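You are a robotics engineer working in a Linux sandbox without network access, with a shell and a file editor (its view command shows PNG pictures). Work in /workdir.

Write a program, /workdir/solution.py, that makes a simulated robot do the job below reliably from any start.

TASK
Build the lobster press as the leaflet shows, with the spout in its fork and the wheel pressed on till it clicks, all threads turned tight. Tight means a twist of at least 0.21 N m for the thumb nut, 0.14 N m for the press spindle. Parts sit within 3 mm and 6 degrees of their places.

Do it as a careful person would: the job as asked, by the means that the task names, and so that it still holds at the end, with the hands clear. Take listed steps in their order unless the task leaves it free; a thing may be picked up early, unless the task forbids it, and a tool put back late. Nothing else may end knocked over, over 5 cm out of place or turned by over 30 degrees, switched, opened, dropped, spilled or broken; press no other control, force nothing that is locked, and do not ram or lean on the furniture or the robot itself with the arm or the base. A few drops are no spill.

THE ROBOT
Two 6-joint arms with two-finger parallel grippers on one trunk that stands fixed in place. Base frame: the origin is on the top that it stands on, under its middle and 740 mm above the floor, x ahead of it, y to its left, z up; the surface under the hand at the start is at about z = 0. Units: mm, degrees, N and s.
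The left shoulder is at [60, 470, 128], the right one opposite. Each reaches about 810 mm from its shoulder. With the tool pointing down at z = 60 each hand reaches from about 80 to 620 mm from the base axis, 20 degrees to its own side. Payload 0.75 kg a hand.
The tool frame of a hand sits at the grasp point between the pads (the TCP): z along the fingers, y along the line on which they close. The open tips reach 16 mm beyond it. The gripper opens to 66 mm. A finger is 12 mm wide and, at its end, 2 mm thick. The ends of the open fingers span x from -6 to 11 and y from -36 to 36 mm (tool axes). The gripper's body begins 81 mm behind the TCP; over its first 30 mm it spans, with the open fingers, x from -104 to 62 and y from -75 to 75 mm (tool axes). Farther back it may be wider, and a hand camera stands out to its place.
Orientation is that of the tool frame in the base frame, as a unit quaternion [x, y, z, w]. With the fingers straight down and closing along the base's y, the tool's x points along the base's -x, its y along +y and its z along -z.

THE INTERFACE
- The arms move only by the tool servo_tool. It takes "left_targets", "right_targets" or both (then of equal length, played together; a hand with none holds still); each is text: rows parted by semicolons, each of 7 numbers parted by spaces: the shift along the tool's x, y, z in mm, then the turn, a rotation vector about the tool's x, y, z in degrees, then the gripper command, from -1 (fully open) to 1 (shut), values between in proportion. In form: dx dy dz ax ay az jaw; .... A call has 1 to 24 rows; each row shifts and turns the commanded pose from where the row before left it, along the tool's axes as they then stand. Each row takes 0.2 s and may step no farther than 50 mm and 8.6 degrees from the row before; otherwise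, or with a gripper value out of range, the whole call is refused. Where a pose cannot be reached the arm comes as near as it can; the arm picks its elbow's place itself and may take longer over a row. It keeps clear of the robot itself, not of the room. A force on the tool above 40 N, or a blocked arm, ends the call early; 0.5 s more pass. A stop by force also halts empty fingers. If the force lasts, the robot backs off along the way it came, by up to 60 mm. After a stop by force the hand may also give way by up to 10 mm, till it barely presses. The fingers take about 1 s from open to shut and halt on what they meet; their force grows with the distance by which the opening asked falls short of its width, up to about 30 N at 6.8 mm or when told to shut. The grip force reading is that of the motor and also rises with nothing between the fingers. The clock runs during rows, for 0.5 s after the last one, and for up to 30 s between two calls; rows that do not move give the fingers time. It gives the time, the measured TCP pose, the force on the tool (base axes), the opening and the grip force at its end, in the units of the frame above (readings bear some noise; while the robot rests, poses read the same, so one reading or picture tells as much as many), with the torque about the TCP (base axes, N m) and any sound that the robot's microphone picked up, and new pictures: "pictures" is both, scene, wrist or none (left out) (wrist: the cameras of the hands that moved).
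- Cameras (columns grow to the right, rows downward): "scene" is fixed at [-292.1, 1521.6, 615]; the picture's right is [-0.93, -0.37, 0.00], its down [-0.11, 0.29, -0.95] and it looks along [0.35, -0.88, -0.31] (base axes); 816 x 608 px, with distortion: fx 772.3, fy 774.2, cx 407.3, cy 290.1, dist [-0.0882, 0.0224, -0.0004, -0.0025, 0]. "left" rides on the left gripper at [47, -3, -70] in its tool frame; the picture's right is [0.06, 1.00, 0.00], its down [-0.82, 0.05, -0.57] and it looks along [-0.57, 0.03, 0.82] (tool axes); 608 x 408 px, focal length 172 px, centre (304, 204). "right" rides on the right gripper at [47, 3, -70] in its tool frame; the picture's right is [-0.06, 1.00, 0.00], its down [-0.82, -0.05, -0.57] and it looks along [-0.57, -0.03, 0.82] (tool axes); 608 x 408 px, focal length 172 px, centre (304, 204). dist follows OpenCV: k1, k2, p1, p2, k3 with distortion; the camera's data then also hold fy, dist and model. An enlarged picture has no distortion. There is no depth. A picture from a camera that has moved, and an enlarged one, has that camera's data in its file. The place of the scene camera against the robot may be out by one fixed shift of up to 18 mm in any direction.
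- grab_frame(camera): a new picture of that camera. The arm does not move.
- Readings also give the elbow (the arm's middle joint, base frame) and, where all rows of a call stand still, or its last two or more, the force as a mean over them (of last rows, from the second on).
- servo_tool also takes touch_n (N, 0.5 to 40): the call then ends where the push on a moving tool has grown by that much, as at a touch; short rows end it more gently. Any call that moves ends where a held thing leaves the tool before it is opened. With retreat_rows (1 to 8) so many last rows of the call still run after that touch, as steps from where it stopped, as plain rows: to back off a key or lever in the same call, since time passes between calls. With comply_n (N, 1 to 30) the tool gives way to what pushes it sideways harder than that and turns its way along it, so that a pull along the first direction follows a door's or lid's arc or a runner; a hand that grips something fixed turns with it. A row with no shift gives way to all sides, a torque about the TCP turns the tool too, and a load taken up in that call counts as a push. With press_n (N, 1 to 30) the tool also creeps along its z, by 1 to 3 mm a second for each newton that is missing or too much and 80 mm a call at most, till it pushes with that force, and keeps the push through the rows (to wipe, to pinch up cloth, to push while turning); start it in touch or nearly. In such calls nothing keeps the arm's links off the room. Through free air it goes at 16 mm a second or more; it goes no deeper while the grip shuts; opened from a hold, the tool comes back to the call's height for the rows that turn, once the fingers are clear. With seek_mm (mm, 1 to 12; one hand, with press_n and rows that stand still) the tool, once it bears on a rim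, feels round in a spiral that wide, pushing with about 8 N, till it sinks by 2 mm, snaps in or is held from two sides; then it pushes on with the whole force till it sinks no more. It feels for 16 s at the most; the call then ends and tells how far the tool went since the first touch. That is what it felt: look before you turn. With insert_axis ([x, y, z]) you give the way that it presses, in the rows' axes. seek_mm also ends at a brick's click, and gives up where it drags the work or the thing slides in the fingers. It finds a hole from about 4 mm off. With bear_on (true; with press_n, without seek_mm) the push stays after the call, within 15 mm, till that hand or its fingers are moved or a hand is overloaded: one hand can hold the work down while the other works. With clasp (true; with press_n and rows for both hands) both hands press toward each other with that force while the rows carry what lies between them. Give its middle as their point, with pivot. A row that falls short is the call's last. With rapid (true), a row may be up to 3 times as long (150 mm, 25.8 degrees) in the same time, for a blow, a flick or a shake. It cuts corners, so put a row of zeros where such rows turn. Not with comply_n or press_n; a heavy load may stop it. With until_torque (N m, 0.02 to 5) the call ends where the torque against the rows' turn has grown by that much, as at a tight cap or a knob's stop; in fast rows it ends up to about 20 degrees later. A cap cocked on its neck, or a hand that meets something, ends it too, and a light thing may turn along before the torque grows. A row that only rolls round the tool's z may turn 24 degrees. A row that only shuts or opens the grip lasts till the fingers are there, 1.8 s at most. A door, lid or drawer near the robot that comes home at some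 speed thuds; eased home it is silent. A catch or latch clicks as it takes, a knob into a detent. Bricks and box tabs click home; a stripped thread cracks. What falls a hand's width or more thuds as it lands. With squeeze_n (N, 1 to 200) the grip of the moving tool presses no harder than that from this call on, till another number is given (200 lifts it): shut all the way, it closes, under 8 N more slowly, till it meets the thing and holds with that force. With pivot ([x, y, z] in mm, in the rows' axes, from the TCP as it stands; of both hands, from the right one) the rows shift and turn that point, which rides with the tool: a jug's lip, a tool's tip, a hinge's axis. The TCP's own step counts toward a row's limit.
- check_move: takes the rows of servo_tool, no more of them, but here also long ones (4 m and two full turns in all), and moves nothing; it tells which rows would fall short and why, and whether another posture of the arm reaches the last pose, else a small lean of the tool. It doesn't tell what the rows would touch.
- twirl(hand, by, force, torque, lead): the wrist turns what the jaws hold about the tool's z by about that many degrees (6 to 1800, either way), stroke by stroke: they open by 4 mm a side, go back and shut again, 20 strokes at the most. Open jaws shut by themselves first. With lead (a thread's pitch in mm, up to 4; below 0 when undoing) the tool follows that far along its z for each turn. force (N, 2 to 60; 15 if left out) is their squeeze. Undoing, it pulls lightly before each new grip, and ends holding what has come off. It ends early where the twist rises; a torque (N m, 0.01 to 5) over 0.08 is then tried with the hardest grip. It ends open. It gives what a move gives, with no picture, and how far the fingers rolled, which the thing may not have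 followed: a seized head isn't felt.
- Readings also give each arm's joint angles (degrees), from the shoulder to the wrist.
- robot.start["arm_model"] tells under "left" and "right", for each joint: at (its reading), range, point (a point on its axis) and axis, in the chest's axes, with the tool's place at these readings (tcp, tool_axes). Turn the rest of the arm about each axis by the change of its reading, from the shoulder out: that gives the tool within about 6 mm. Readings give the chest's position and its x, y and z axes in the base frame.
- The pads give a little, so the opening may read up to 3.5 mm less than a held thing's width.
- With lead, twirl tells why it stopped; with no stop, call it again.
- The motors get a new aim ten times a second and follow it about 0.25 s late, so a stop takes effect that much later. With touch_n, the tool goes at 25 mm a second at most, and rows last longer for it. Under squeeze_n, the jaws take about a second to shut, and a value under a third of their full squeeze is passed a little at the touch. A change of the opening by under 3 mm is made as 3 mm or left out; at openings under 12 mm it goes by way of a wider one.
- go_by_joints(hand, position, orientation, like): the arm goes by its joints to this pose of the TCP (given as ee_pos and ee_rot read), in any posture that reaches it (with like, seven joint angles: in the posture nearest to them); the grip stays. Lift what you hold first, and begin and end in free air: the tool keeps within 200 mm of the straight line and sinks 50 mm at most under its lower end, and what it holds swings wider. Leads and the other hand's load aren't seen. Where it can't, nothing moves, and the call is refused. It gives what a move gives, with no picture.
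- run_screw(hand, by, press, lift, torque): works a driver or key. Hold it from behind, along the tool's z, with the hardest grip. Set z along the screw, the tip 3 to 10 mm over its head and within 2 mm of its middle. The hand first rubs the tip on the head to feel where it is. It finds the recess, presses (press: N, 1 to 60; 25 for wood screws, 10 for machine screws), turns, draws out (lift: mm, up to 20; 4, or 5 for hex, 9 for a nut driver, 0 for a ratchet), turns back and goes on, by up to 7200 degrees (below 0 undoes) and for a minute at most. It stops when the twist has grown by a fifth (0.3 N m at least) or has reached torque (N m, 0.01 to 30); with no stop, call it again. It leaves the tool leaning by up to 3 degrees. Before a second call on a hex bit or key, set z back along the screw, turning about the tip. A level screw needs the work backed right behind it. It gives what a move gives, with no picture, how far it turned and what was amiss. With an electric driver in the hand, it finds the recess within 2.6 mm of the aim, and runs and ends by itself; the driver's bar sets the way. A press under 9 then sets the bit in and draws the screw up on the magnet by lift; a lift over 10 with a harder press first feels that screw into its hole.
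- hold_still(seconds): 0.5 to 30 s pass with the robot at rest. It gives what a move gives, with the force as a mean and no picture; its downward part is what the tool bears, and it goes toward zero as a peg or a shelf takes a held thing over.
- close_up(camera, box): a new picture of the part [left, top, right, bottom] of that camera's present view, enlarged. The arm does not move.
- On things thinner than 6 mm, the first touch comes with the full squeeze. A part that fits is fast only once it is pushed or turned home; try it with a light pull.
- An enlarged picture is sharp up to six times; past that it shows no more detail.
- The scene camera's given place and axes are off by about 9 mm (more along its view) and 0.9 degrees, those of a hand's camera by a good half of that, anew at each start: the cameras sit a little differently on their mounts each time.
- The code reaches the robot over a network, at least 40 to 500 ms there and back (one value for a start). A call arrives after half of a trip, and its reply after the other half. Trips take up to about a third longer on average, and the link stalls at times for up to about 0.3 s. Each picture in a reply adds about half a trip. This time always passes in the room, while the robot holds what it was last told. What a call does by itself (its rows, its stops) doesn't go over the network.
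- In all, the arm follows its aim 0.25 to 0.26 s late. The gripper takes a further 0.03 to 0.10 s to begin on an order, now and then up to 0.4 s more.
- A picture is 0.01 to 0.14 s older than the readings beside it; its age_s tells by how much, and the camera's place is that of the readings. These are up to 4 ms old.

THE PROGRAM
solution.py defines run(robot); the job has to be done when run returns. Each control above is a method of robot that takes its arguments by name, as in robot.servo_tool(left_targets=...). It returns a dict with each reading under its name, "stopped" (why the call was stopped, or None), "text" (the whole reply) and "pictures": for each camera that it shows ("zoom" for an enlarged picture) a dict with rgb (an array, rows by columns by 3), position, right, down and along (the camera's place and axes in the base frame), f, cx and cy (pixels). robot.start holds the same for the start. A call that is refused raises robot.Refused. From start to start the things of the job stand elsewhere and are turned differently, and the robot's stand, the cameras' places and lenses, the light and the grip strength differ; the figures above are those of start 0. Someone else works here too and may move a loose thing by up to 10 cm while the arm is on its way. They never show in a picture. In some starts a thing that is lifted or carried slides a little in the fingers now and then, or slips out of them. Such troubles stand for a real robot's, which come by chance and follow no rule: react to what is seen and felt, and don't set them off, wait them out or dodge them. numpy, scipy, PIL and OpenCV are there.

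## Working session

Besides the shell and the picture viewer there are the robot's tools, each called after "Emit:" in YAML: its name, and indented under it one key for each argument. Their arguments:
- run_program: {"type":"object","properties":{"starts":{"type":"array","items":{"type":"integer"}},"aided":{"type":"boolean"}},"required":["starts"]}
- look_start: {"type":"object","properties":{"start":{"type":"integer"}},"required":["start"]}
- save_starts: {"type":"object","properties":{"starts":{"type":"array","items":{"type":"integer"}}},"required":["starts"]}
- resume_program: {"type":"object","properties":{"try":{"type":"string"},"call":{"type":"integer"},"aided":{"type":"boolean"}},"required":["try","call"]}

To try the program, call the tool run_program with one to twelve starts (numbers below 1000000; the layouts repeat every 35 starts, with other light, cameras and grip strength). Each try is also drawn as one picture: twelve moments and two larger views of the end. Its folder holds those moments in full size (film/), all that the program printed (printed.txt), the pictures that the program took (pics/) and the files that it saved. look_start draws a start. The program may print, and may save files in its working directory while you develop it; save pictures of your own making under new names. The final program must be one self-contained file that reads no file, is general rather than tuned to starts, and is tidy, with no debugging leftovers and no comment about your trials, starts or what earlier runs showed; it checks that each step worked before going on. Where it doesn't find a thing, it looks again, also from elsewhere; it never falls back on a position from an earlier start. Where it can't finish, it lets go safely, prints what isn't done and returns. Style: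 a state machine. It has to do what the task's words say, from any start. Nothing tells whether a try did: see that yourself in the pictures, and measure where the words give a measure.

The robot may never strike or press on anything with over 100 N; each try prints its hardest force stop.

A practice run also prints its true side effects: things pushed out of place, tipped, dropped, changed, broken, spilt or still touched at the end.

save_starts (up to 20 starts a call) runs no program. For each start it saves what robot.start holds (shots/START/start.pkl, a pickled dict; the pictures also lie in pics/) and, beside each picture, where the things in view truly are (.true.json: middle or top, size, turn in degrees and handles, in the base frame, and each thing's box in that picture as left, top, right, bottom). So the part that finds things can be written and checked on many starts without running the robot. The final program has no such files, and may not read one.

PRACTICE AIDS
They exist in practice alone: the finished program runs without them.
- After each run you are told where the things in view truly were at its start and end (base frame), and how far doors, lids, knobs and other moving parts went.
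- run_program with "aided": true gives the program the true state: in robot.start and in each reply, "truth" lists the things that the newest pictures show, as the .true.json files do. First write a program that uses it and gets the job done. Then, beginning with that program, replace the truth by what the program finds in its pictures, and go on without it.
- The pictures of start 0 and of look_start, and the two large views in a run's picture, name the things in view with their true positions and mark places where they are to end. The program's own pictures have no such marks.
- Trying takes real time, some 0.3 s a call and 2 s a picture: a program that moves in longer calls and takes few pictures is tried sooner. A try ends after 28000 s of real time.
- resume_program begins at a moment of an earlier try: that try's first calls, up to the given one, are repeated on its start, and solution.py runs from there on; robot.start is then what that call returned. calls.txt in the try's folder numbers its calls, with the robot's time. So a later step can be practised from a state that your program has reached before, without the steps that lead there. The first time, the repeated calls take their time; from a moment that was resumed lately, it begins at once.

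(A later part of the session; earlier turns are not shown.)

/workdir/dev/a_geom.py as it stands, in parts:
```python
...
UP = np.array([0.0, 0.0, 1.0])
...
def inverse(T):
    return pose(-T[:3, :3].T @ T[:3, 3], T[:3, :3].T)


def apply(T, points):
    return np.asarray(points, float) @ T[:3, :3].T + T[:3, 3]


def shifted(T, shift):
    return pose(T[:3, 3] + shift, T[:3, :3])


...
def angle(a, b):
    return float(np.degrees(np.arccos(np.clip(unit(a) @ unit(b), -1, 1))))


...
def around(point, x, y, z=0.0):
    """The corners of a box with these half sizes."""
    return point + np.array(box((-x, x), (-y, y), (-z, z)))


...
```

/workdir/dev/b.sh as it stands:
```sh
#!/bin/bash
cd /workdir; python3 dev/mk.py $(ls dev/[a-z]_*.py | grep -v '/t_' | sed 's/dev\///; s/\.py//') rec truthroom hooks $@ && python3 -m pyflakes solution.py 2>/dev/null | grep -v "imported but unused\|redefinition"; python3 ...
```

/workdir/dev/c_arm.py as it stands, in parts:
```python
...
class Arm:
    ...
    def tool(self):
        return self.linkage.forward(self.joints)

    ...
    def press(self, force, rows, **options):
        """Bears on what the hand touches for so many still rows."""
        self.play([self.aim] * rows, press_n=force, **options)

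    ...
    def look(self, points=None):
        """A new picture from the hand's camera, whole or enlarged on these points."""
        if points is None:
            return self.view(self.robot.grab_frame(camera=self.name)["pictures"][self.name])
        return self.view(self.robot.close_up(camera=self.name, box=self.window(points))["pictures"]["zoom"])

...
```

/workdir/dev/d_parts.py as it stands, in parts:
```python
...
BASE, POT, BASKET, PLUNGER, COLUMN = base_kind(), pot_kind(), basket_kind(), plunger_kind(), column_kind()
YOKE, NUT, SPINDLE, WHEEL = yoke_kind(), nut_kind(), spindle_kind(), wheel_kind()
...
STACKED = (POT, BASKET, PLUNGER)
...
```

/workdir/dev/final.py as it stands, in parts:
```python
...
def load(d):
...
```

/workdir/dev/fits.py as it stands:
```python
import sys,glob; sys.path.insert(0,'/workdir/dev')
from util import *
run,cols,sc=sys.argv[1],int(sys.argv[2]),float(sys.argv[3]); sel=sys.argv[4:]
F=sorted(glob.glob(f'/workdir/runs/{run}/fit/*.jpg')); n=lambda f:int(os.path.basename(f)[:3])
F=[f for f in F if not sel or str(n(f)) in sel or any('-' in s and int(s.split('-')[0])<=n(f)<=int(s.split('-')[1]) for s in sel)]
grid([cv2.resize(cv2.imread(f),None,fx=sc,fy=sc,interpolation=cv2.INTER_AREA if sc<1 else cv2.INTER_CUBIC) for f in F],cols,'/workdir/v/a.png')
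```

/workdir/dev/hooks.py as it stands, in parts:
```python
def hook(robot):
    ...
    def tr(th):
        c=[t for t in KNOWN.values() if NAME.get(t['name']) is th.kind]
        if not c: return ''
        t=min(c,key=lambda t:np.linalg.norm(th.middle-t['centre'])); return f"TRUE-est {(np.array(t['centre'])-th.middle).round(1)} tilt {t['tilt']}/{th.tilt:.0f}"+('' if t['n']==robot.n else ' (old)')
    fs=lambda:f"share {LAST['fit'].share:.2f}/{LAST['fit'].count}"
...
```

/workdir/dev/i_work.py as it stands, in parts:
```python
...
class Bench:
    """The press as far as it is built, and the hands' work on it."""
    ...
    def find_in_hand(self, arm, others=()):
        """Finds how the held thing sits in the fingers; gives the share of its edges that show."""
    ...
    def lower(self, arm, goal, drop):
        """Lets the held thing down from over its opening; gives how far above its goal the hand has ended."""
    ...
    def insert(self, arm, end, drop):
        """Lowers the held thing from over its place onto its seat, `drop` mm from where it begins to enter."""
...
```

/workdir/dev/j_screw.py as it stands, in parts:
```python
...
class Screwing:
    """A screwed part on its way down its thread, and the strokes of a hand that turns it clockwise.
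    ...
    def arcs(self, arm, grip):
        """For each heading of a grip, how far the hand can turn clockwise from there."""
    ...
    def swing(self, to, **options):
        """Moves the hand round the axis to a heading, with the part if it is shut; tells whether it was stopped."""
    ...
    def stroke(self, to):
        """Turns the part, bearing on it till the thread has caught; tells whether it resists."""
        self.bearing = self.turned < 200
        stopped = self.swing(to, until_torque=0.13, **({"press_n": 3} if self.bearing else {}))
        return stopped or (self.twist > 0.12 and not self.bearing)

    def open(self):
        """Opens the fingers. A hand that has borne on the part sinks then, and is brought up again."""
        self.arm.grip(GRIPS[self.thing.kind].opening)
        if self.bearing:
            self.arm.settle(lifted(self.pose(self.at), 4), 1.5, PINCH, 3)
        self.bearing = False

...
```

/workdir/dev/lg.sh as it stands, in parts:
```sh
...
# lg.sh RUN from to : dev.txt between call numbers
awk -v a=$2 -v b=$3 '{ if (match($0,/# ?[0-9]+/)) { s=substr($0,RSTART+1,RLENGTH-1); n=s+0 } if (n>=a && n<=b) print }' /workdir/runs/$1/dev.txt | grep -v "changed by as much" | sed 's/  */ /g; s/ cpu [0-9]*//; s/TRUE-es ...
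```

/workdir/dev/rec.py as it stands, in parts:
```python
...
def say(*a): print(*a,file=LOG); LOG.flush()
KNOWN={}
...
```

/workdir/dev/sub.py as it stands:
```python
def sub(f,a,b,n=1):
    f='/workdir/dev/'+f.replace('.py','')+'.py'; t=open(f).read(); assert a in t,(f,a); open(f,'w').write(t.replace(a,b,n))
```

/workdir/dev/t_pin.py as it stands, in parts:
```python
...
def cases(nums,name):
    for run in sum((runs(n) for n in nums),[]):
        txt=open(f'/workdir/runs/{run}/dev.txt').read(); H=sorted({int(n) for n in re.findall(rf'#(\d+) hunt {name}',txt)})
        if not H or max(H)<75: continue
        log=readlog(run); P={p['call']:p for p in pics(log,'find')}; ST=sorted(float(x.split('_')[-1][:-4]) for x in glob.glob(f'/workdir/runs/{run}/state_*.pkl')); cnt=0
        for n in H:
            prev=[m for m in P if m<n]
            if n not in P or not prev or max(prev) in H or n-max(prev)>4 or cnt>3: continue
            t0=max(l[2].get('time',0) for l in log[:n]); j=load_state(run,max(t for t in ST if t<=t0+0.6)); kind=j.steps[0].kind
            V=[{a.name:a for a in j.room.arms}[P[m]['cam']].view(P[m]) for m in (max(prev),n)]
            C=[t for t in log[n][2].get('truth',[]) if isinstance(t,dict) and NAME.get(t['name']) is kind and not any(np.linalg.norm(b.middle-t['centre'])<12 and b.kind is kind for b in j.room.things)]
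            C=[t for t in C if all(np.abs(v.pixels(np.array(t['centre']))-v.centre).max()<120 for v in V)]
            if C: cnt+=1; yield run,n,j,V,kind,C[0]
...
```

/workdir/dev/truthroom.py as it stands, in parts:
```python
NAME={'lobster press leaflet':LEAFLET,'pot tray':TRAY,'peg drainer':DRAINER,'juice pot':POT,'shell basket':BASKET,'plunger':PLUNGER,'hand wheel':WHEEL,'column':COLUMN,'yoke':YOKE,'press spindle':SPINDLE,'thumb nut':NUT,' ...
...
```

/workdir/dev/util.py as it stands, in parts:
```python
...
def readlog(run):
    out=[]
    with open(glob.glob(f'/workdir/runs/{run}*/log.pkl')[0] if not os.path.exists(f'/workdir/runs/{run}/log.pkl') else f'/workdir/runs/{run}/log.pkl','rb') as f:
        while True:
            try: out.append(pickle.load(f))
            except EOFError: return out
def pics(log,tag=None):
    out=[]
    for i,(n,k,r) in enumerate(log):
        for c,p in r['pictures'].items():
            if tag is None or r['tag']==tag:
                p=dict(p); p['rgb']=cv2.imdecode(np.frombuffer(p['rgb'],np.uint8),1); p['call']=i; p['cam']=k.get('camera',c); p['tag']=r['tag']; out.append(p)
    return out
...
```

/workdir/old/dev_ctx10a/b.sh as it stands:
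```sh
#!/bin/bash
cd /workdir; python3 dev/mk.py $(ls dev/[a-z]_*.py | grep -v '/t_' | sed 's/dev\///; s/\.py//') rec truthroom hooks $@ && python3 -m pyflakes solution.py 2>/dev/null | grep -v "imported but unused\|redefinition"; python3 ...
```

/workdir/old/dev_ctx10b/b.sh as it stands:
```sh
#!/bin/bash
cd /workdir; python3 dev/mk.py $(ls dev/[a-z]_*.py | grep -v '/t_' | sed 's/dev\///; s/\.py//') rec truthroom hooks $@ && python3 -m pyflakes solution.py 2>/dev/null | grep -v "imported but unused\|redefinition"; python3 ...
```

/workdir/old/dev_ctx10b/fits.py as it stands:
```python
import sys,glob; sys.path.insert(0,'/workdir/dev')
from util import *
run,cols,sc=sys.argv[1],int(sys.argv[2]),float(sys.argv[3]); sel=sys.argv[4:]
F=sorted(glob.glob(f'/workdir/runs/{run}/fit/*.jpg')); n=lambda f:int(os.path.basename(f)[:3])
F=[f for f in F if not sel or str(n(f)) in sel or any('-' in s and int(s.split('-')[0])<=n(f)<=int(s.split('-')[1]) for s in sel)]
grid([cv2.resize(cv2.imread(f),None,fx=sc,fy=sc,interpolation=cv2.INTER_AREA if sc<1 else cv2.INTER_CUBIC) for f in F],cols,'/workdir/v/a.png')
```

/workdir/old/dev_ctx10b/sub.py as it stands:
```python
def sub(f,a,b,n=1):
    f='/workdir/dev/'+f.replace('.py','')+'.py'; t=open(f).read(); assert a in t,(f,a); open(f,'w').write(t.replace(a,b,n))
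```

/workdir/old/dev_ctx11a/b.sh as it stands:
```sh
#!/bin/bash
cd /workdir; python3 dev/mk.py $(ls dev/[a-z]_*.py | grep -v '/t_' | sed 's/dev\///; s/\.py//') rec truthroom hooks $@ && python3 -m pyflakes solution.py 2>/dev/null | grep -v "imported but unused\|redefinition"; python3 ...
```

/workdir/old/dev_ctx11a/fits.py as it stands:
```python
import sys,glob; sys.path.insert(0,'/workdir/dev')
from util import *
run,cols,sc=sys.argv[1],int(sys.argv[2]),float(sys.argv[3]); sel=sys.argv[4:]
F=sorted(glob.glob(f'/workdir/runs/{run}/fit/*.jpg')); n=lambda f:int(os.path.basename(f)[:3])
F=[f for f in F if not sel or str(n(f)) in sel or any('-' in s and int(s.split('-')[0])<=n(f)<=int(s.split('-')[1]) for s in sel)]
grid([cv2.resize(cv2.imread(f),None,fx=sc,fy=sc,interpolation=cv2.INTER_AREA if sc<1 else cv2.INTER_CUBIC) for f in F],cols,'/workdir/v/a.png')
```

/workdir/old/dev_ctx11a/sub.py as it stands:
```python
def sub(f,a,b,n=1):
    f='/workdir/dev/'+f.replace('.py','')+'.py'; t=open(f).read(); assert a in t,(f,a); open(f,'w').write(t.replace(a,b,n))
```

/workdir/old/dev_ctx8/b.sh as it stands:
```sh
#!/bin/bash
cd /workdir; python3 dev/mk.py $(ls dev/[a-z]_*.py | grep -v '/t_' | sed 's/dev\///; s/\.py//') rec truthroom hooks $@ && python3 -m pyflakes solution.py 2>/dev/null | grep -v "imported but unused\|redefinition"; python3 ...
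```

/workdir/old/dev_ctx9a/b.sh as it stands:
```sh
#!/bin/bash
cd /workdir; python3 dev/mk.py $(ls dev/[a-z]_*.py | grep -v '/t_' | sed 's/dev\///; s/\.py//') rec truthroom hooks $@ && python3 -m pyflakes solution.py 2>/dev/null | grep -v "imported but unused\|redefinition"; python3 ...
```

```bash
cd /workdir; cat dev/e_room.py; cat dev/calls.py | cut -c1-250
```

```text
from d_parts import *


# ------------------------------------------------------------------ keeping clear

def hand_balls(width):
    """Balls (x, y, z, radius in tool axes) that together hold the hand."""
    finger = [(14, (1, 4, 7), 1.7), (9, (0, 4, 7.5), 2.3), (2, (-2.5, 3, 8.5), 3.4), (-7, (-4, 3, 9), 5),
              (-19, (-7, 2, 10), 6.8), (-33, (-10, 2, 13), 8.5), (-50, (-14, 3, 20), 11), (-68, (-14, 2, 18), 12)]
    balls = [(x, side * (width / 2 + 0.1 * (16 - z) + r - 0.4), z, r)
             for side in (-1, 1) for z, xs, r in finger for x in xs]
    balls += [(x, y, -95, 19) for x in (-14, 14) for y in (-60, -36, -12, 12, 36, 60)]
    balls += [(x, 0, -116, 29) for x in (-78, -50)] + [(-93, y, z, 14) for y in (-14, 14) for z in (-103, -129)]
    balls += [(51, 0, -73, 14), (38, 0, -80, 14)] + [(0, 0, z, 42) for z in (-135, -168, -200)]
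    return np.array(balls)


def arm_balls(arm):
    """A few large balls, in the room's axes, that together hold an arm's forearm and hand."""
    elbow, wrist, tool = arm.linkage.chain(arm.joints)
    hand = np.array([(0, 0, -25, 55), (0, 0, -90, 85), (-65, 0, -115, 50), (0, 0, -160, 55)])
    return np.vstack([np.c_[apply(tool, hand[:, :3]), hand[:, 3]], np.c_[np.linspace(wrist, elbow, 6), [50] * 6]])


AMPLE = 12.0
SWERVES = [np.zeros(3)] + [reach * level(a) for reach in (20, 45) for a in range(0, 360, 60)]
UNSEEN = Thing(Kind("unseen", [], [cuboid((130, 600), (-400, 450), (0, ROD_TOP)),
                                   cuboid((590, 700), (-400, 450), (0, 270))]), np.eye(4))


class Room:
    """The things on the counter, those still to be found, the hand's poses at mishaps, and ways for the arms."""

    def __init__(self, arms):
        stands = [drum(75, 0, 150, *arm.linkage.shoulder[:2]) for arm in arms] + [drum(50, 0, 400, 10)]
        walls = [cuboid((730, 760), (-600, 600), (0, 700)), cuboid((-100, 740), (-625, -595), (0, 700)),
                 cuboid((-300, -160), (-625, -400), (0, 700))]
        self.arms, self.things = arms, [Thing(Kind("room", [], stands + walls), np.eye(4)), UNSEEN]
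        self.missing, self.mishaps = [], []

    @property
    def safe_height(self):
        """How high a hand has to be to pass over whatever is still to be found."""
        return max((thing.kind.corners[:, 2].max() + 45 for thing in self.missing), default=0.0)

    def but(self, *skip):
        return [thing for thing in self.things if thing not in skip]

    def stand(self, thing):
        """Sets a flat-footed thing upright on what bears it, if its pose is nearly that; tells whether it is."""
        foot = thing.middle * [1, 1, 0]
        floor = TRAY_FLOOR * any(t.kind in (TRAY, DRAINER) and t.distance(foot + 2 * UP) < 1 for t in self.things)
        T = upright((0, 0, floor), heading(thing.T[:3, 0]))
        T = shifted(T, foot - apply(T, thing.kind.middle) * [1, 1, 0])
        shift, degrees = apart(T, thing.T)
        standing = thing.kind in STANDING and shift < 9 and degrees < (20 if thing.kind is NUT else 7)
        thing.T = T if standing else thing.T
        return standing

    def lose(self, thing):
        if thing in self.things:
            self.things.remove(thing)
            self.missing.append(thing)

    def gaps(self, arm, joints, width=None, skip=(), load=None):
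        """For each posture, how far each ball of the arm and each point of a load (in tool axes) is from everything."""
        elbow, wrist, tool = arm.linkage.chain(joints)
        balls = hand_balls(arm.width if width is None else width)
        if load is not None:
            balls = np.vstack([balls, np.c_[load, np.zeros(len(load))]])
        points = balls[:, :3] @ np.swapaxes(tool[:, :3, :3], 1, 2) + tool[:, None, :3, 3]
        forearm = wrist[:, None] + np.linspace(0.15, 1, 6)[:, None] * (elbow - wrist)[:, None]
        corner = arm.linkage.shoulder + arm.linkage.upper * (spun(2, joints[:, 0]) @ spun(1, joints[:, 1]))[..., 2]
        points, radii = np.concatenate([points, forearm, corner[:, None]], 1), np.r_[balls[:, 3], [38] * 6, 22]
        gaps = np.minimum(points[..., 2] - radii, 40)
        radii = np.broadcast_to(radii, gaps.shape)
        for thing in self.things:
            near = ((points + radii[..., None] > thing.bounds[0] - 40)
                    & (points - radii[..., None] < thing.bounds[1] + 40)).all(-1)
            if thing not in skip and near.any():
                gaps[near] = np.minimum(gaps[near], thing.distance(points[near]) - radii[near])
        for other in self.arms:
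            if other is not arm and other not in skip and np.abs(points[..., 1] - other.tool[1, 3]).min() < 280:
                for *centre, radius in arm_balls(other):
                    gaps = np.minimum(gaps, np.linalg.norm(points - centre, axis=-1) - radii - radius)
        return gaps

    def clearance(self, arm, joints, width=None, skip=(), load=None):
        return self.gaps(arm, joints, width, skip, load).min(1)

    def margin(self, arm, joints):
        """The least clearance of the arm and its load over these postures."""
        skip, load = ((arm.load.thing,), apply(arm.load.T, arm.load.thing.kind.skin)) if arm.load else ((), None)
        return self.clearance(arm, joints, None, skip, load).min()

    def climb(self, arm, T, height):
        """The margin and joint angles of a way from a pose up to a height, which swerves if it has to."""
        linkage, best = arm.linkage, (-np.inf, None)
        enough = min(self.margin(arm, linkage.solve(T[None])) - 1.5, AMPLE)
        for swerve in SWERVES:
            knee = raised(linkage, shifted(T, swerve), min(height, T[2, 3] + 45))
            path = linkage.solve(np.vstack([between(T, knee), between(knee, raised(linkage, knee, height))]))
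            path = np.clip(path, *(linkage.limits + (0.04, -0.04)).T)
            best = max(best, (self.margin(arm, path[::2]), path), key=lambda option: option[0])
            if best[0] >= enough:
                return AMPLE, best[1]
        return best

    def way(self, arm, T):
        """Joint angles for a way to this pose: up, across and down, as low as keeps well clear."""
        ends, best = (arm.tool, T), (-np.inf, -np.inf, None)
        for height in np.arange(np.clip(min(E[2, 3] for E in ends), self.safe_height, 439), 440, 35):
            (rising, up), (sinking, down) = (self.climb(arm, E, height) for E in ends)
            across = np.linspace(up[-1], down[-1], int(np.abs(down[-1] - up[-1]).max() / 0.02) + 2)
            path, clear = np.vstack([up, across, down[::-1], arm.linkage.solve(T)]), self.margin(arm, across[::2])
            if np.abs(np.diff(path, axis=0)).max() < 0.5:
                best = max(best, (min(rising, clear, sinking), clear, path), key=lambda option: option[:2])
            if best[0] >= 4 and best[1] >= 2 * AMPLE:
                break
        if best[0] < 4:
            raise Trouble(f"the {arm.name} arm finds no clear way")
        return best[2]

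    def travel(self, arm, T):
        arm.follow(self.way(arm, T), 36.0 if arm.load else 46.0)

    def park(self, arm):
        """Takes an arm to its own side, high above the counter."""
        rest = pose(arm.linkage.shoulder * [1, 0.95, 0] + [290, 0, 280], facing(0))
        if apart(arm.tool, rest)[0] > 30:
            self.travel(arm, rest)

    def use(self, arm):
        """Makes room for an arm."""
        for other in self.arms:
            if other is not arm:
                self.park(other)

    def vantage(self, arm, point, distance, yaw=0.0, lean=10.0, roll=0.0):
        """A free pose, as like the given one as can be, from which the camera sees the point beyond the fingers.

        The yaw counts from the line between the arm's shoulder and the point.
        """
        outward = heading(point - arm.linkage.shoulder)
        options = [(y, t, r, d) for y in (0, -20, 20, -45, 45) for t in (0, 10, -10, 22, 35, 50)
                   for r in (0, -30, 30) for d in (0, 40, 90)]
        axes = np.array([facing(outward + yaw + y, lean + t) @ about(UP, roll + r) for y, t, r, _ in options])
        poses = np.array([pose(point - R @ (arm.mount[:3, 3] + UP * (distance + option[3])), R)
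                          for R, option in zip(axes, options)])
        joints = arm.linkage.solve(poses)
        cost = arm.linkage.strain(joints) + (np.abs(options) / [60, 30, 90, 80]).sum(1)
        for k in np.argsort(cost)[:np.isfinite(cost).sum()]:
            if poses[k, 2, 3] > self.safe_height and self.clearance(arm, joints[k:k + 1], None, self.arms)[0] > 30:
                return poses[k]
        return None

    def watch(self, arm, point, area, *posture):
        """Takes the camera to a vantage; gives a list with its picture of the area, empty if there is no such place."""
        T = self.vantage(arm, point, *posture)
        if T is None:
            return []
        self.use(arm)
        self.travel(arm, T)
        return [arm.look(area)]


def raised(linkage, T, height):
    """The pose lifted to at least this height, and drawn toward the shoulder as far as the reach asks."""
    rise = max(height - T[2, 3], 0.0)
    wrist = T[:3, 3] - linkage.hand * T[:3, 2] - linkage.shoulder
    reach = max(0.96 * (linkage.upper + linkage.fore), np.linalg.norm(wrist))
    beyond = np.hypot(*wrist[:2]) - np.sqrt(max(reach ** 2 - (wrist[2] + rise) ** 2, 150.0 ** 2))
    return shifted(T, UP * rise - level(heading(wrist)) * max(beyond, 0.0))
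import sys; sys.path.insert(0,'/workdir/dev')
from util import *
log=readlog(sys.argv[1]); a,b=map(int,sys.argv[2].split('-')); std=('time','left_','right_','chest','hardest','stops so far','left joints','right joints')
for i,(n,k,r) in enumerate(log):
    if a<=i<=b:
        h='left' if 'left_targets' in k or k.get('hand')=='left' else 'right'
        if n in('close_up','grab_frame'): print(i,n,[ (t['name'],t['centre'],t['tilt']) for t in r.get('truth',[]) if len(sys.argv)>3 and sys.argv[3] in t['name']]); continue
        rows=len(k.get(h+'_targets','').split(';')); o={x:y for x,y in k.items() if 'targets' not in x}
        print(i,n[:5],h[0],rows,o or '',f"t{r['time']:.1f}",r[h+'_ee_pos'],'w',r[h+'_gripper_width'],'g',r[h+'_grip_force'],'F',r[h+'_contact_force'],'M',r[h+'_wrist_torque'],' / '.join(l[:230] for l in r['text'].split('\n') if not l.startswith(std))
```

```bash
cd /workdir; sed -n '190,240p' runs/042_start47/dev.txt | grep -v "changed by as much" | sed 's/  */ /g; s/ cpu [0-9]*//; s/TRUE-est/T/' | cut -c1-150; 
```

```text
 #338 in hand w 26.9 share 0.76/83 moved [0.0 -0.1 -0.5 0.1 -0.1 -0.0] T [-2.1 -0.4 2.2] tilt 0/0
SET_DOWN nut #338 t 558
 #341 in hand w 26.9 share 0.68/85 moved [-0.0 0.0 -0.1 -0.0 -0.1 -0.0] T [-1.8 0.7 2. ] tilt 0/1
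CHOOSE nut #348 t 578
 route 0.8 left open 40.0 direct lean 0->0
 route 7.4 right open 40.0 direct lean 15->75
TAKE nut #348 t 578
 #351 recheck share 0.76/96 grade 0.72 T [-1.9 -0.2 2.3] tilt 0/0
 #362 in hand w 26.9 share 0.76/83 moved [-0.6 0.0 0.6 -0.1 -0.0 0.0] T [-1.9 -0.7 2.7] tilt 0/0
CARRY nut #362 t 598
 #364 in hand w 26.6 share 0.87/82 moved [-0.1 0.0 0.1 -0.0 -0.0 0.0] T [-3.3 -0.5 2.8] tilt 0/0
 #365 register share 0.71/192 [-0.2 0.6 -0.4]
 #371 lower left -3.5 [0.7 0.2 -3.5 -0.7 -0.4 -0.3] F [-0.2 0.7 -6.1] w 26.2
FASTEN nut #371 t 610
TIGHTEN nut #377 t 626
 #377 strokes left lean 0 span 332.0 turned 180
 # 426 STOP stopped in row 7 (left hand): the torque grew by the amount asked; the commanded pose is now the measured one
 #429 nip 0.38 turned 2220 left 0.0
 #438 nip 0.41 turned 2232 left 0.0
CHECK nut #442 t 808
CHOOSE nut #442 t 808
 route 7.4 right open 40.0 direct lean 15->75
TAKE nut #442 t 808
 #445 recheck share 0.61/89 grade 0.52 T [-2.8 0.6 4.3] tilt 90/85
 #452 in hand w 26.9 share 0.69/89 moved [1.3 0.2 -4.3 2.8 4.0 0.7] T [-2.9 -0.7 1.6] tilt 90/89
CARRY nut #452 t 824
 #455 in hand w 26.9 share 0.67/93 moved [0.5 -0.7 -0.8 0.1 -0.2 -0.8] T [-1.6 -1. 0.8] tilt 1/1
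 #457 register share 0.79/48 [ 0.1 -0.9 -0.1]
 #462 lower left 3.1 [0.7 1.0 3.1 0.5 1.7 -0.6] F [-1.1 -0.9 -0.1] w 26.9
 # 463 STOP stopped in row 3 (right hand): it sank and bears again, or is held from two sides; the commanded pose is now t
 #465 lower left -1.1 [0.2 -0.2 -1.1 0.9 0.6 -0.3] F [-0.7 0.2 0.3] w 26.9
FASTEN nut #465 t 855
 # 466 heard: thud
TIGHTEN nut #468 t 860
 #468 strokes left lean 0 span 200.0 turned 0
!! TROUBLE #481 tighten: the fingers missed the nut
RECOVER nut #481 t 885
 #485 follow_press share 0.83/769 T [-2.5 -0.1 0. ] tilt 0/0
CHOOSE nut #485 t 895
FIND nut #485 t 895
 #489 hunt nut 0.13 [193. 80. 194.] t3 | 0.13 [214. 93. 205.] t2 T [149.2 37.6 -9.5] tilt 0/3
 #489 hunt nut 0.21 [213. 93. 191.] t86 | 0.13 [216. 84. 204.] t89 T [129. 25.3 -5.6] tilt 0/86
 #489 hunt nut 0.10 [221. 93. 191.] t131 | 0.07 [216. 93. 202.] t128 T [120.7 25.4 -5.6] tilt 0/131
```

```bash
cd /workdir; python3 dev/calls.py 042_start47 461-468 | cut -c1-230; ls runs/042_start47/film | head -20; python3 dev/fits.py 042_start47 2 1.0 455 457
```

```text
461 servo r 1 {'touch_n': 8.0} t838.6 [194.4, 46.2, 199.9] w 26.9 g 33.2 F [-0.7, -0.4, 1.3] M [0.1, 0.08, -0.04] stopped in row 1 (right hand): the force on the tool changed by as much as was asked; the commanded pose now lies on
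462 servo r 1 {'touch_n': 10.4} t840.3 [194.5, 46.1, 199.8] w 26.9 g 33.0 F [-1.1, -0.9, -0.1] M [0.05, 0.06, -0.02] stopped in row 1 (right hand): the force on the tool changed by as much as was asked; the commanded pose now lies
463 servo r 3 {'press_n': 8, 'seek_mm': 6, 'insert_axis': [0.9857406720185655, -0.02107120383637826, 0.16694709310818434]} t852.1 [194.6, 45.1, 195.6] w 26.9 g 33.0 F [2.4, 0.4, 2.4] M [-0.07, -0.01, 0.09] the right tool went sinc
464 servo r 1 {'touch_n': 8.0} t853.7 [194.3, 45.0, 195.7] w 26.9 g 33.2 F [-2.6, -2.7, 0.3] M [-0.03, -0.04, -0.09] stopped in row 1 (right hand): the force on the tool changed by as much as was asked; the commanded pose now lies
465 servo r 1 {'touch_n': 10.4} t855.3 [194.3, 45.0, 195.7] w 26.9 g 32.8 F [-0.7, 0.2, 0.3] M [-0.03, -0.13, -0.08] stopped in row 1 (right hand): the force on the tool changed by as much as was asked; the commanded pose now lies
466 servo r 1  t856.3 [194.2, 45.0, 196.5] w 40.0 g 0.1 F [-1.3, -1.2, -0.9] M [-0.01, -0.07, -0.12] heard: thud
467 servo r 4  t857.8 [231.4, 18.2, 200.2] w 40.0 g 0.1 F [-2.4, -2.3, -0.1] M [-0.01, -0.05, -0.09] 
468 servo r 1  t859.5 [231.2, 17.9, 200.7] w 65.9 g 0.0 F [-1.4, -0.7, 0.8] M [0.01, -0.04, -0.07] 
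00_0s.png
01_50s.png
02_132s.png
03_218s.png
04_339s.png
05_524s.png
06_726s.png
07_947s.png
08_1171s.png
09_1449s.png
10_1795s.png
11_2173s.png
```

View /workdir/v/a.png

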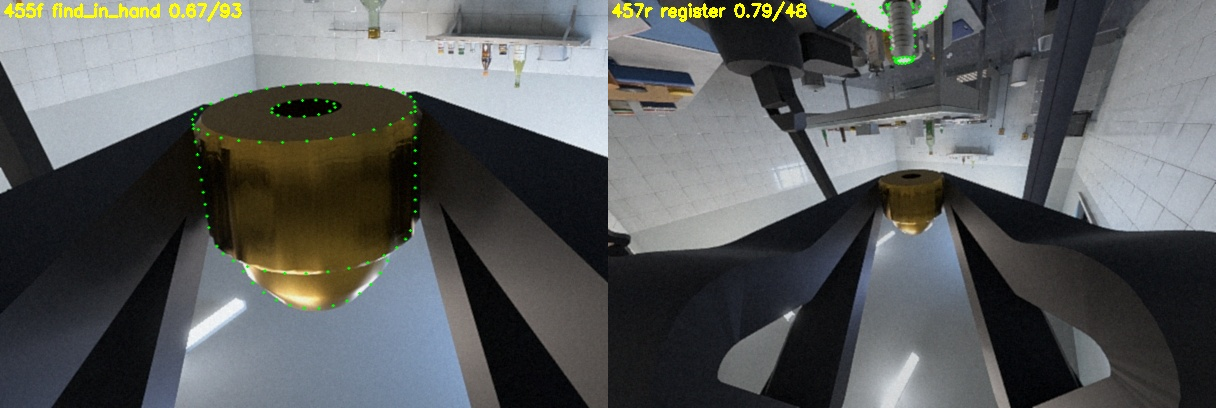

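```bash
cd /workdir; python3 - <<'E'
import sys; sys.path.insert(0,'dev')
from sub import sub
sub('i_work',"""        left, slack = self.lower(arm, goal, drop), min(4.0, 0.3 * drop)
        if left > slack:
            arm.press(8, 3, seek_mm=6, insert_axis=[float(v) for v in -arm.tool[2, :3]])
            found = (apply(arm.tool, foot) - apply(goal, foot)) * [1, 1, 0]
            left = self.lower(arm, shifted(goal, found), drop) if np.linalg.norm(found) < 9 else np.inf
""","""        left, slack = self.lower(arm, goal, drop), min(4.0, 0.3 * drop)
        spiral, astray = (4.5, 5.0) if kind is NUT else (6.0, 9.0)
        if left > slack:
            arm.press(8, 3, seek_mm=spiral, insert_axis=[float(v) for v in -arm.tool[2, :3]])
            found = (apply(arm.tool, foot) - apply(goal, foot)) * [1, 1, 0]
            left = self.lower(arm, shifted(goal, found), drop) if np.linalg.norm(found) < astray else np.inf
        if np.hypot(*(apply(arm.tool, foot) - apply(goal, foot))[:2]) > astray:
            left = np.inf
""")
sub('j_screw',"""        self.grip, self.at, span = inverse(self.axis) @ arm.tool, 0.0, 0.0
        if angle(arm.tool[:3, 2], -UP) < 30:
            span = self.arcs(arm, self.grip)[0]
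        if span > 8:
            self.stroke(span)
""","""        self.grip, self.at = inverse(self.axis) @ arm.tool, 0.0
        span = self.arcs(arm, self.grip)[0]
        if span > 8 and angle(arm.tool[:3, 2], -UP) < 30:
            self.stroke(span)
        elif span > 8:
            self.swing(min(span, 90), touch_n=14)
""")
E
cat > dev/x4.py <<'E'
STOP=lambda job,name:name=='check' or job.failures>0
_st=Screwing.start
def _start(s,arm,seat):
    def show(tag):
        v=arm.look(around(arm.tool[:3,3],30,30,30)); cv2.imwrite(f'x_{tag}.png',v.rgb[:,:,::-1]); say(tag,[(t['name'],t['centre'],t['tilt']) for t in arm.robot.lastp.get('truth',[]) if isinstance(t,dict) and ('nut' in t['name'] or 'yoke' in t['name'])] if hasattr(arm.robot,'lastp') else [(t['name'],t['centre'],t['tilt']) for t in KNOWN.values() if 'nut' in t['name'] or 'yoke' in t['name']])
    show('before'); op=s.open
    def o(): show('turned'); say('turned',s.turned); op(); show('open')
    s.open=o; _st(s,arm,seat); del s.open
Screwing.start=_start
E
dev/b.sh x4; grep -n "FASTEN nut" runs/042_start47/dev.txt; cat dev/rec.py | cut -c1-200 | head -40
```

```text
206:FASTEN nut #371 t 610 cpu 85
229:FASTEN nut #465 t 855 cpu 88
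import pickle, time, sys, traceback
np.set_printoptions(precision=2, suppress=True, linewidth=200)
LOG=open('dev.txt','w') if __name__!='x' else None
def say(*a): print(*a,file=LOG); LOG.flush()
KNOWN={}
class Rec:
    def __init__(s,robot):
        s.tag=''; s.r=robot; s.start=robot.start; s.Refused=robot.Refused; s.n=0; s.t=0; s.f=open('log.pkl','wb'); s.put('start',{},robot.start)
    def put(s,n,k,r):
        d={k:v for k,v in r.items() if k!='pictures'}; s.t=r.get('time',s.t)
        d['pictures']={c:{a:(b if a!='rgb' else cv2.imencode('.png',np.asarray(b))[1].tobytes()) for a,b in p.items()} for c,p in r.get('pictures',{}).items()}; d['real']=time.time(); d['tag']=s.tag
        pickle.dump((n,k,d),s.f); s.f.flush()
        if 'left_ee_pos' in r: s.last=r
        if r.get('truth'):
            s.truth=r['truth']; seen={}
            for t in r['truth']:
                if isinstance(t,dict): i=seen[t['name']]=seen.get(t['name'],-1)+1; KNOWN[t['name'],i]=dict(t,n=s.n)
        for l in r.get('text','').split('\n'):
            if l.startswith('heard'): say('   #',s.n,l[:100])
        if r.get('stopped') and 'touch' not in r['stopped'][:60]: say('   #',s.n,'STOP',r['stopped'][:110])
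    def __getattr__(s,n):
        if n.startswith('_') or n=='truth': raise AttributeError(n)
        def f(**k):
            r=getattr(s.r,n)(**k); s.n+=1; s.put(n,k,r); return r
        return f
import os, glob
START=int(os.getcwd().split('start')[-1]) if 'start' in os.getcwd() else int(sys.argv[1]) if len(sys.argv)>1 and sys.argv[1].isdigit() else 0
def _ids():
    return {id(v):k for k,v in globals().items() if isinstance(v,Kind)}
def checkpoint(robot,obj,name):
    ids=_ids()
    class P(pickle.Pickler):
        def persistent_id(s,o):
            if o is robot: return 'robot'
            if isinstance(o,type) and o.__name__ in CLASSES: return 'class:'+o.__name__
            return ids.get(id(o))
        def reducer_override(s,o):
            if type(o).__name__ in CLASSES and not isinstance(o,type) and id(o) not in ids:
                d={k:v for k,v in o.__dict__.items() if k not in ('reply','maps')}
                return (object.__new__,(type(o),),d)
```

Emit:
resume_program:
  try: "042_start47"
  call: 465
  aided: true

```text
start 47: the program ran to its end; ended at 856 s after 1 calls; force stops 0; side effects: lp nut0 is still touched; picture: runs/043_start47/film.png
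truly, at the start (base frame, mm): press base middle [264.0, 85.0, 92.0], turned -157.0 degrees; juice pot middle [312.0, 389.0, 35.0], turned -88.0 degrees; shell basket middle [284.0, 270.0, 46.0], turned -88.0 degrees; plunger middle [438.0, 398.0, 25.0], turned -88.0 degrees; column middle [451.0, -103.0, 72.0], turned -91.0 degrees; column middle [450.0, -178.0, 72.0], turned -91.0 degrees; yoke middle [394.0, -317.0, 22.0], turned 143.0 degrees; thumb nut middle [300.0, -74.0, 18.0], turned 14.0 degrees; thumb nut middle [250.0, -265.0, 18.0], turned 99.0 degrees; press spindle middle [491.0, -42.0, 15.0], turned -27.0 degrees; hand wheel middle [422.0, 279.0, 19.0], turned -88.0 degrees; peg drainer middle [360.0, -177.0, 17.0], turned -91.0 degrees; pot tray middle [352.0, 335.0, 8.0], turned -88.0 degrees; lobster press leaflet middle [623.0, 70.0, 133.0], turned -90.0 degrees
truly, at the end (base frame, mm): press base middle [264.0, 85.0, 92.0], turned -157.0 degrees; juice pot middle [263.0, 88.0, 53.0], turned -156.0 degrees; shell basket middle [264.0, 84.0, 68.0], turned 176.0 degrees; plunger middle [264.0, 85.0, 111.0], turned 116.0 degrees; column middle [186.0, 52.0, 90.0], turned 22.0 degrees; column middle [342.0, 119.0, 90.0], turned -104.0 degrees; yoke middle [264.0, 84.0, 168.0], turned 23.0 degrees; thumb nut middle [192.0, 47.0, 193.0], turned -15.0 degrees; thumb nut middle [342.0, 118.0, 185.0], turned 36.0 degrees; press spindle middle [494.0, -34.0, 15.0], turned 60.0 degrees; hand wheel middle [421.0, 279.0, 19.0], turned -88.0 degrees; pot tray middle [351.0, 335.0, 8.0], turned -88.0 degrees; napkin middle [310.0, 641.0, 16.0], its own corners [[349.0, 653.0, 1.0], [399.0, 598.0, 15.0], [298.0, 469.0, 1.0], [214.0, 746.0, 1.0]], 37%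 lying open; peg drainer middle [360.0, -176.0, 17.0], turned -91.0 degrees; lobster press leaflet middle [623.0, 70.0, 133.0], turned -90.0 degrees
 t['name'] or 'yoke' in t['name'])] if hasattr(arm.robot,'lastp') else [(t['name'],t['centre'],t['tilt']) for t in KNOWN.values() if 'nut' in t['name'] or 'yoke' in t['name']])
                                                                                                                                                  ^^^^^^^^^^^^^^^^^^^
AttributeError: 'function' object has no attribute 'get'
```

```bash
cd /workdir; cat > dev/x4.py <<'E'
STOP=lambda job,name:name=='tighten' or job.failures>0
_lo=Bench.lower
def _lower(b,arm,goal,drop):
    def show(tag):
        v=arm.look(around(arm.tool[:3,3],30,30,30)); cv2.imwrite(f'x_{arm.robot.n}.png',v.rgb[:,:,::-1]); say(tag,'est',apply(arm.tool@arm.load.T,NUT.middle),[(t['centre'],t['tilt']) for t in KNOWN.values() if 'nut' in t['name']])
    show('before'); r=_lo(b,arm,goal,drop); show('after'); return r
Bench.lower=_lower
E
dev/b.sh x4
```

```text
(no output)
```

Emit:
resume_program:
  try: "042_start47"
  call: 452
  aided: true

```text
start 47: the program ran to its end; ended at 862 s after 23 calls; force stops 0; side effects: none; picture: runs/044_start47/film.png
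truly, at the start (base frame, mm): press base middle [264.0, 85.0, 92.0], turned -157.0 degrees; juice pot middle [312.0, 389.0, 35.0], turned -88.0 degrees; shell basket middle [284.0, 270.0, 46.0], turned -88.0 degrees; plunger middle [438.0, 398.0, 25.0], turned -88.0 degrees; column middle [451.0, -103.0, 72.0], turned -91.0 degrees; column middle [450.0, -178.0, 72.0], turned -91.0 degrees; yoke middle [394.0, -317.0, 22.0], turned 143.0 degrees; thumb nut middle [300.0, -74.0, 18.0], turned 14.0 degrees; thumb nut middle [250.0, -265.0, 18.0], turned 99.0 degrees; press spindle middle [491.0, -42.0, 15.0], turned -27.0 degrees; hand wheel middle [422.0, 279.0, 19.0], turned -88.0 degrees; peg drainer middle [360.0, -177.0, 17.0], turned -91.0 degrees; pot tray middle [352.0, 335.0, 8.0], turned -88.0 degrees; lobster press leaflet middle [623.0, 70.0, 133.0], turned -90.0 degrees
truly, at the end (base frame, mm): press base middle [264.0, 85.0, 92.0], turned -157.0 degrees; juice pot middle [263.0, 88.0, 53.0], turned -156.0 degrees; shell basket middle [264.0, 84.0, 68.0], turned 176.0 degrees; plunger middle [264.0, 85.0, 111.0], turned 116.0 degrees; column middle [186.0, 52.0, 90.0], turned 22.0 degrees; column middle [342.0, 119.0, 90.0], turned -104.0 degrees; yoke middle [264.0, 84.0, 168.0], turned 23.0 degrees; thumb nut middle [186.0, 51.0, 192.0], turned -51.0 degrees; thumb nut middle [342.0, 118.0, 185.0], turned 36.0 degrees; press spindle middle [494.0, -34.0, 15.0], turned 60.0 degrees; hand wheel middle [421.0, 279.0, 19.0], turned -88.0 degrees; pot tray middle [351.0, 335.0, 8.0], turned -88.0 degrees; peg drainer middle [360.0, -176.0, 17.0], turned -91.0 degrees; napkin middle [310.0, 641.0, 16.0], its own corners [[349.0, 653.0, 1.0], [399.0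, 598.0, 15.0], [298.0, 469.0, 1.0], [214.0, 746.0, 1.0]], 37% lying open; lobster press leaflet middle [623.0, 70.0, 133.0], turned -90.0 degrees
```

```bash
cd /workdir; cat runs/044_start47/dev.txt | grep -v "changed by as much" | sed 's/  */ /g; s/ cpu [0-9]*//; s/TRUE-est/T/' | cut -c1-170; python3 dev/calls.py 044_start47 5-23 | cut -c1-200; python3 dev/calls.py 042_start47 458-463 | cut -c1-420
```

```text
restore /workdir/runs/042_start47/state_823.90.pkl 824.0
CARRY nut #0 t 824
 #3 in hand w 26.9 share 0.61/93 moved [0.6 -0.6 -1.0 0.1 -0.3 -0.6] T [-1.6 -0.4 0.9] tilt 1/1
 #5 register share 0.80/41 [ 0.4 -0.6 -0.4]
before est [189.02 51.29 203.78] [([187.0, 51.0, 205.0], 1), ([342.0, 118.0, 185.0], 0)]
after est [189.99 53.12 196.66] [([188.0, 53.0, 198.0], 1), ([342.0, 118.0, 185.0], 0)]
 #13 lower left 3.1 [1.2 2.0 3.1 0.5 1.7 -0.5] F [-1.1 -0.6 1.4] w 26.9
 # 14 STOP stopped in row 3 (right hand): it sank and bears again, or is held from two sides; the commanded pose is now t
before est [187.85 51.28 190.87] [([186.0, 51.0, 193.0], 0), ([342.0, 118.0, 185.0], 0)]
after est [187.75 51.25 190.76] [([186.0, 51.0, 193.0], 0), ([342.0, 118.0, 185.0], 0)]
 #18 lower left -2.7 [0.2 -0.2 -2.7 0.4 0.8 -0.1] F [-1.7 -0.7 -0.1] w 26.9
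FASTEN nut #18 t 852
TIGHTEN nut #23 t 862
dev stop
5 close_up []
6 servo r 2  t834.2 [194.1, 45.0, 209.8] w 26.9 g 32.9 F [0.0, 0.5, 0.8] M [-0.04, 0.03, 0.09] 
7 servo r 1  t835.1 [194.3, 45.4, 206.8] w 26.9 g 32.9 F [0.7, 0.2, 1.4] M [-0.01, 0.01, 0.15] 
8 servo r 1  t835.9 [194.0, 45.6, 206.7] w 26.9 g 32.4 F [0.3, 0.7, -1.5] M [-0.04, -0.04, -0.05] 
9 close_up []
10 servo r 2 {'touch_n': 8.0} t838.2 [194.9, 47.8, 199.7] w 26.9 g 33.4 F [-1.3, -1.1, 1.5] M [0.01, 0.04, -0.01] stopped in row 2 (right hand): the force on the tool changed by as much as was asked; 
11 servo r 1 {'touch_n': 8.0} t839.7 [195.0, 47.6, 199.7] w 26.9 g 33.2 F [-1.6, -1.2, 1.6] M [0.01, 0.04, 0.01] stopped in row 1 (right hand): the force on the tool changed by as much as was asked; t
12 servo r 1 {'touch_n': 10.4} t841.3 [195.1, 47.5, 199.7] w 26.9 g 32.7 F [-1.1, -0.6, 1.4] M [0.0, 0.07, 0.03] stopped in row 1 (right hand): the force on the tool changed by as much as was asked; t
13 close_up []
14 servo r 3 {'press_n': 8, 'seek_mm': 4.5, 'insert_axis': [0.9855330751440972, -0.017723523178381138, 0.16855395137214912]} t849.1 [192.9, 45.7, 193.9] w 27.2 g 33.0 F [-0.1, 0.9, -0.7] M [0.09, 0.02
15 close_up []
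16 servo r 1 {'touch_n': 8.0} t850.8 [192.9, 45.8, 193.9] w 26.9 g 33.2 F [2.2, 2.3, 1.4] M [-0.1, -0.06, 0.15] stopped in row 1 (right hand): the force on the tool changed by as much as was asked; th
17 servo r 1 {'touch_n': 10.4} t852.5 [192.9, 45.8, 193.9] w 26.9 g 33.5 F [-1.7, -0.7, -0.1] M [0.02, -0.01, -0.02] stopped in row 1 (right hand): the force on the tool changed by as much as was aske
18 close_up []
19 servo r 6 {'touch_n': 14} t854.6 [190.5, 45.6, 193.9] w 26.9 g 32.7 F [3.8, 10.7, -1.3] M [0.11, -0.04, 0.09] 
20 servo r 1  t856.5 [190.3, 45.5, 193.7] w 40.0 g 0.1 F [-0.9, -0.3, -1.2] M [0.06, 0.05, 0.01] 
21 servo r 6 {'until_torque': 0.2} t858.7 [192.8, 46.0, 193.6] w 40.0 g 0.1 F [-3.2, -3.4, 0.2] M [-0.02, 0.01, -0.1] 
22 servo r 4  t860.2 [231.3, 21.0, 201.8] w 40.0 g 0.1 F [-3.5, -4.6, -0.3] M [0.07, -0.04, -0.11] 
23 servo r 1  t862.2 [231.3, 20.9, 201.9] w 65.9 g 0.1 F [-1.3, -0.1, -0.7] M [0.05, -0.01, -0.05] 
458 servo r 2  t834.2 [193.8, 44.8, 209.8] w 26.9 g 33.2 F [0.4, -0.2, 0.3] M [-0.02, -0.02, 0.14] 
459 servo r 1  t835.1 [193.5, 44.5, 208.0] w 26.9 g 33.0 F [0.2, -0.5, 0.4] M [-0.05, 0.0, 0.09] 
460 servo r 2 {'touch_n': 8.0} t836.9 [194.3, 45.8, 200.0] w 26.9 g 33.1 F [-2.2, -1.1, 1.4] M [0.05, 0.06, -0.05] stopped in row 2 (right hand): the force on the tool changed by as much as was asked; the commanded pose now lies on the row's line, as far along as the tool got
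461 servo r 1 {'touch_n': 8.0} t838.6 [194.4, 46.2, 199.9] w 26.9 g 33.2 F [-0.7, -0.4, 1.3] M [0.1, 0.08, -0.04] stopped in row 1 (right hand): the force on the tool changed by as much as was asked; the commanded pose now lies on the row's line, as far along as the tool got
462 servo r 1 {'touch_n': 10.4} t840.3 [194.5, 46.1, 199.8] w 26.9 g 33.0 F [-1.1, -0.9, -0.1] M [0.05, 0.06, -0.02] stopped in row 1 (right hand): the force on the tool changed by as much as was asked; the commanded pose now lies on the row's line, as far along as the tool got
463 servo r 3 {'press_n': 8, 'seek_mm': 6, 'insert_axis': [0.9857406720185655, -0.02107120383637826, 0.16694709310818434]} t852.1 [194.6, 45.1, 195.6] w 26.9 g 33.0 F [2.4, 0.4, 2.4] M [-0.07, -0.01, 0.09] the right tool went since the first touch: [0.2, -1.0, -4.0] / stopped in row 3 (right hand): it sank and bears again, or is held from two sides; the commanded pose is now the measured one
```

```bash
cd /workdir; python3 - <<'E'
import sys; sys.path.insert(0,'dev')
from sub import sub
sub('i_work',"""        spiral, astray = (4.5, 5.0) if kind is NUT else (6.0, 9.0)
        if left > slack:
            arm.press(8, 3, seek_mm=spiral, insert_axis=[float(v) for v in -arm.tool[2, :3]])
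            found = (apply(arm.tool, foot) - apply(goal, foot)) * [1, 1, 0]
            left = self.lower(arm, shifted(goal, found), drop) if np.linalg.norm(found) < astray else np.inf
        if np.hypot(*(apply(arm.tool, foot) - apply(goal, foot))[:2]) > astray:
            left = np.inf
        unsure = kind in (*STACKED, COLUMN, YOKE) or (kind is not NUT and left > 4.5)
        if unsure and self.find_in_hand(arm, self.built) > 0.55:
            miss = hold.thing.T[:3, 3] - seat[:3, 3]
            left = miss[2] if hold.thing.tilt < 5 and np.hypot(*miss[:2]) < 7 else np.inf
""","""        sought, (spiral, astray) = left > slack, (4.5, 4.5) if kind is NUT else (6.0, 7.0)
        if sought:
            arm.press(8, 3, seek_mm=spiral, insert_axis=[float(v) for v in -arm.tool[2, :3]])
            found = (apply(arm.tool, foot) - apply(goal, foot)) * [1, 1, 0]
            left = self.lower(arm, shifted(goal, found), drop) if np.linalg.norm(found) < astray + 1.5 else np.inf
        if np.hypot(*(apply(arm.tool, foot) - apply(goal, foot))[:2]) > astray + 1.5:
            left = np.inf
        unsure = sought if kind is NUT else kind in (*STACKED, COLUMN, YOKE) or left > 4.5
        if unsure and self.find_in_hand(arm, self.built) > 0.55:
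            miss = hold.thing.T[:3, 3] - seat[:3, 3]
            left = miss[2] if hold.thing.tilt < 5 and np.hypot(*miss[:2]) < astray else np.inf
""")
E
grep -h "lower left" runs/03[79]_*/dev.txt runs/04[02]_*/dev.txt | grep -v "w 2[67]\." | sed 's/.*left //; s/[][]/ /g' | awk '{d=sqrt($2*$2+$3*$3); if (d>5) print}' | cut -c1-100 | head -20
cd /workdir; cat > /tmp/d.py <<'E'
import sys,re,time; sys.path.insert(0,'/workdir/dev')
from state import *
run='042_start37'; txt=open(f'/workdir/runs/{run}/dev.txt').read(); H=sorted({int(n) for n in re.findall(rf'#(\d+) hunt nut',txt)}); print(H[:14])
log=readlog(run); P={p['call']:p for p in pics(log,'find')}; print(sorted(P)[:24])
n=[n for n in H if n>100][1]; print(n,[ (t['name'],t['centre']) for t in log[n][2].get('truth',[])]); print(NAME.keys())
E
python3 /tmp/d.py
```

```text
3.7  -1.9 -5.8 3.7 -2.6 0.2 1.2  F  -1.2  0.  -0.5  w 18.6
89.8  -5.1 29.9 89.8 2.5 0.9 -2.7  F  -1.5 -0.2 -0.7  w 18.7
-1.7  -11.3 6.2 -1.7 0.2 0.3 1.5  F   1.  -3.8  0.7  w 18.3
10.9  -1.9 -9.2 10.9 -2.8 -1.4 -0.0  F   1.7 -1.6  2.9  w 22.6
[50, 55, 395, 399, 415, 419, 552, 556, 617, 619, 621, 623, 626, 630]
[106, 108, 110, 152, 154, 333, 335, 337, 395, 397, 399, 415, 417, 419, 552, 554, 556, 615, 617, 619, 621, 623, 626, 628]
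399 [('press base', [355.0, 94.0, 92.0]), ('juice pot', [353.0, 96.0, 53.0]), ('shell basket', [353.0, 94.0, 68.0]), ('plunger', [354.0, 95.0, 111.0]), ('column', [437.0, 114.0, 90.0]), ('column', [273.0, 74.0, 90.0]), ('yoke', [355.0, 94.0, 168.0]), ('thumb nut', [282.0, -132.0, 18.0]), ('thumb nut', [245.0, -306.0, 18.0]), ('press spindle', [452.0, -276.0, 44.0]), ('hand wheel', [460.0, 260.0, 20.0]), ('peg drainer', [362.0, -201.0, 17.0]), ('pot tray', [361.0, 334.0, 8.0]), ('napkin', [310.0, 641.0, 16.0]), ('lobster press leaflet', [613.0, -17.0, 133.0])]
dict_keys(['lobster press leaflet', 'pot tray', 'peg drainer', 'juice pot', 'shell basket', 'plunger', 'hand wheel', 'column', 'yoke', 'press spindle', 'thumb nut', 'press base'])
```

```bash
cd /workdir; sed -i "s/all(np.abs(v.pixels(np.array(t\['centre'\]))-v.centre).max()<120 for v in V)/all(np.abs(v.pixels(np.array(t['centre']))-[304,204]).max()<130 for v in V)/" dev/t_pin.py; timeout 550 python3 dev/t_pin.py nut
```

```text
3626 390 tilt 0 z 18 good 0.59 bad 0.34/92 look [5, 15] sep 16 3s 
3626 396 tilt 0 z 18 good 0.59 bad 0.33/128 look [6, 15] sep 16 3s 
3626 402 tilt 0 z 18 good 0.57 bad 0.33/128 look [5, 15] sep 16 2s 
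3626 408 tilt 0 z 18 good 0.58 bad 0.32/86 look [6, 15] sep 16 3s 
4043 402 tilt 124 z 12 good 0.64 bad 0.33/88 look [15, 15] sep 19 2s 
4043 472 tilt 124 z 12 good 0.63 bad 0.33/89 look [17, 14] sep 20 2s 
4043 542 tilt 124 z 12 good 0.61 bad 0.30/90 look [16, 15] sep 21 2s 
4043 612 tilt 124 z 12 good 0.64 bad 0.31/4 look [15, 15] sep 20 2s 
4237 630 tilt 128 z 12 good 0.71 bad 0.38/12 look [15, 15] sep 19 2s 
4237 636 tilt 128 z 12 good 0.70 bad 0.38/97 look [16, 15] sep 19 2s 
4247 489 tilt 90 z 35 good 0.31 bad 0.33/1 look [16, 13] sep 13 3s <<<
```

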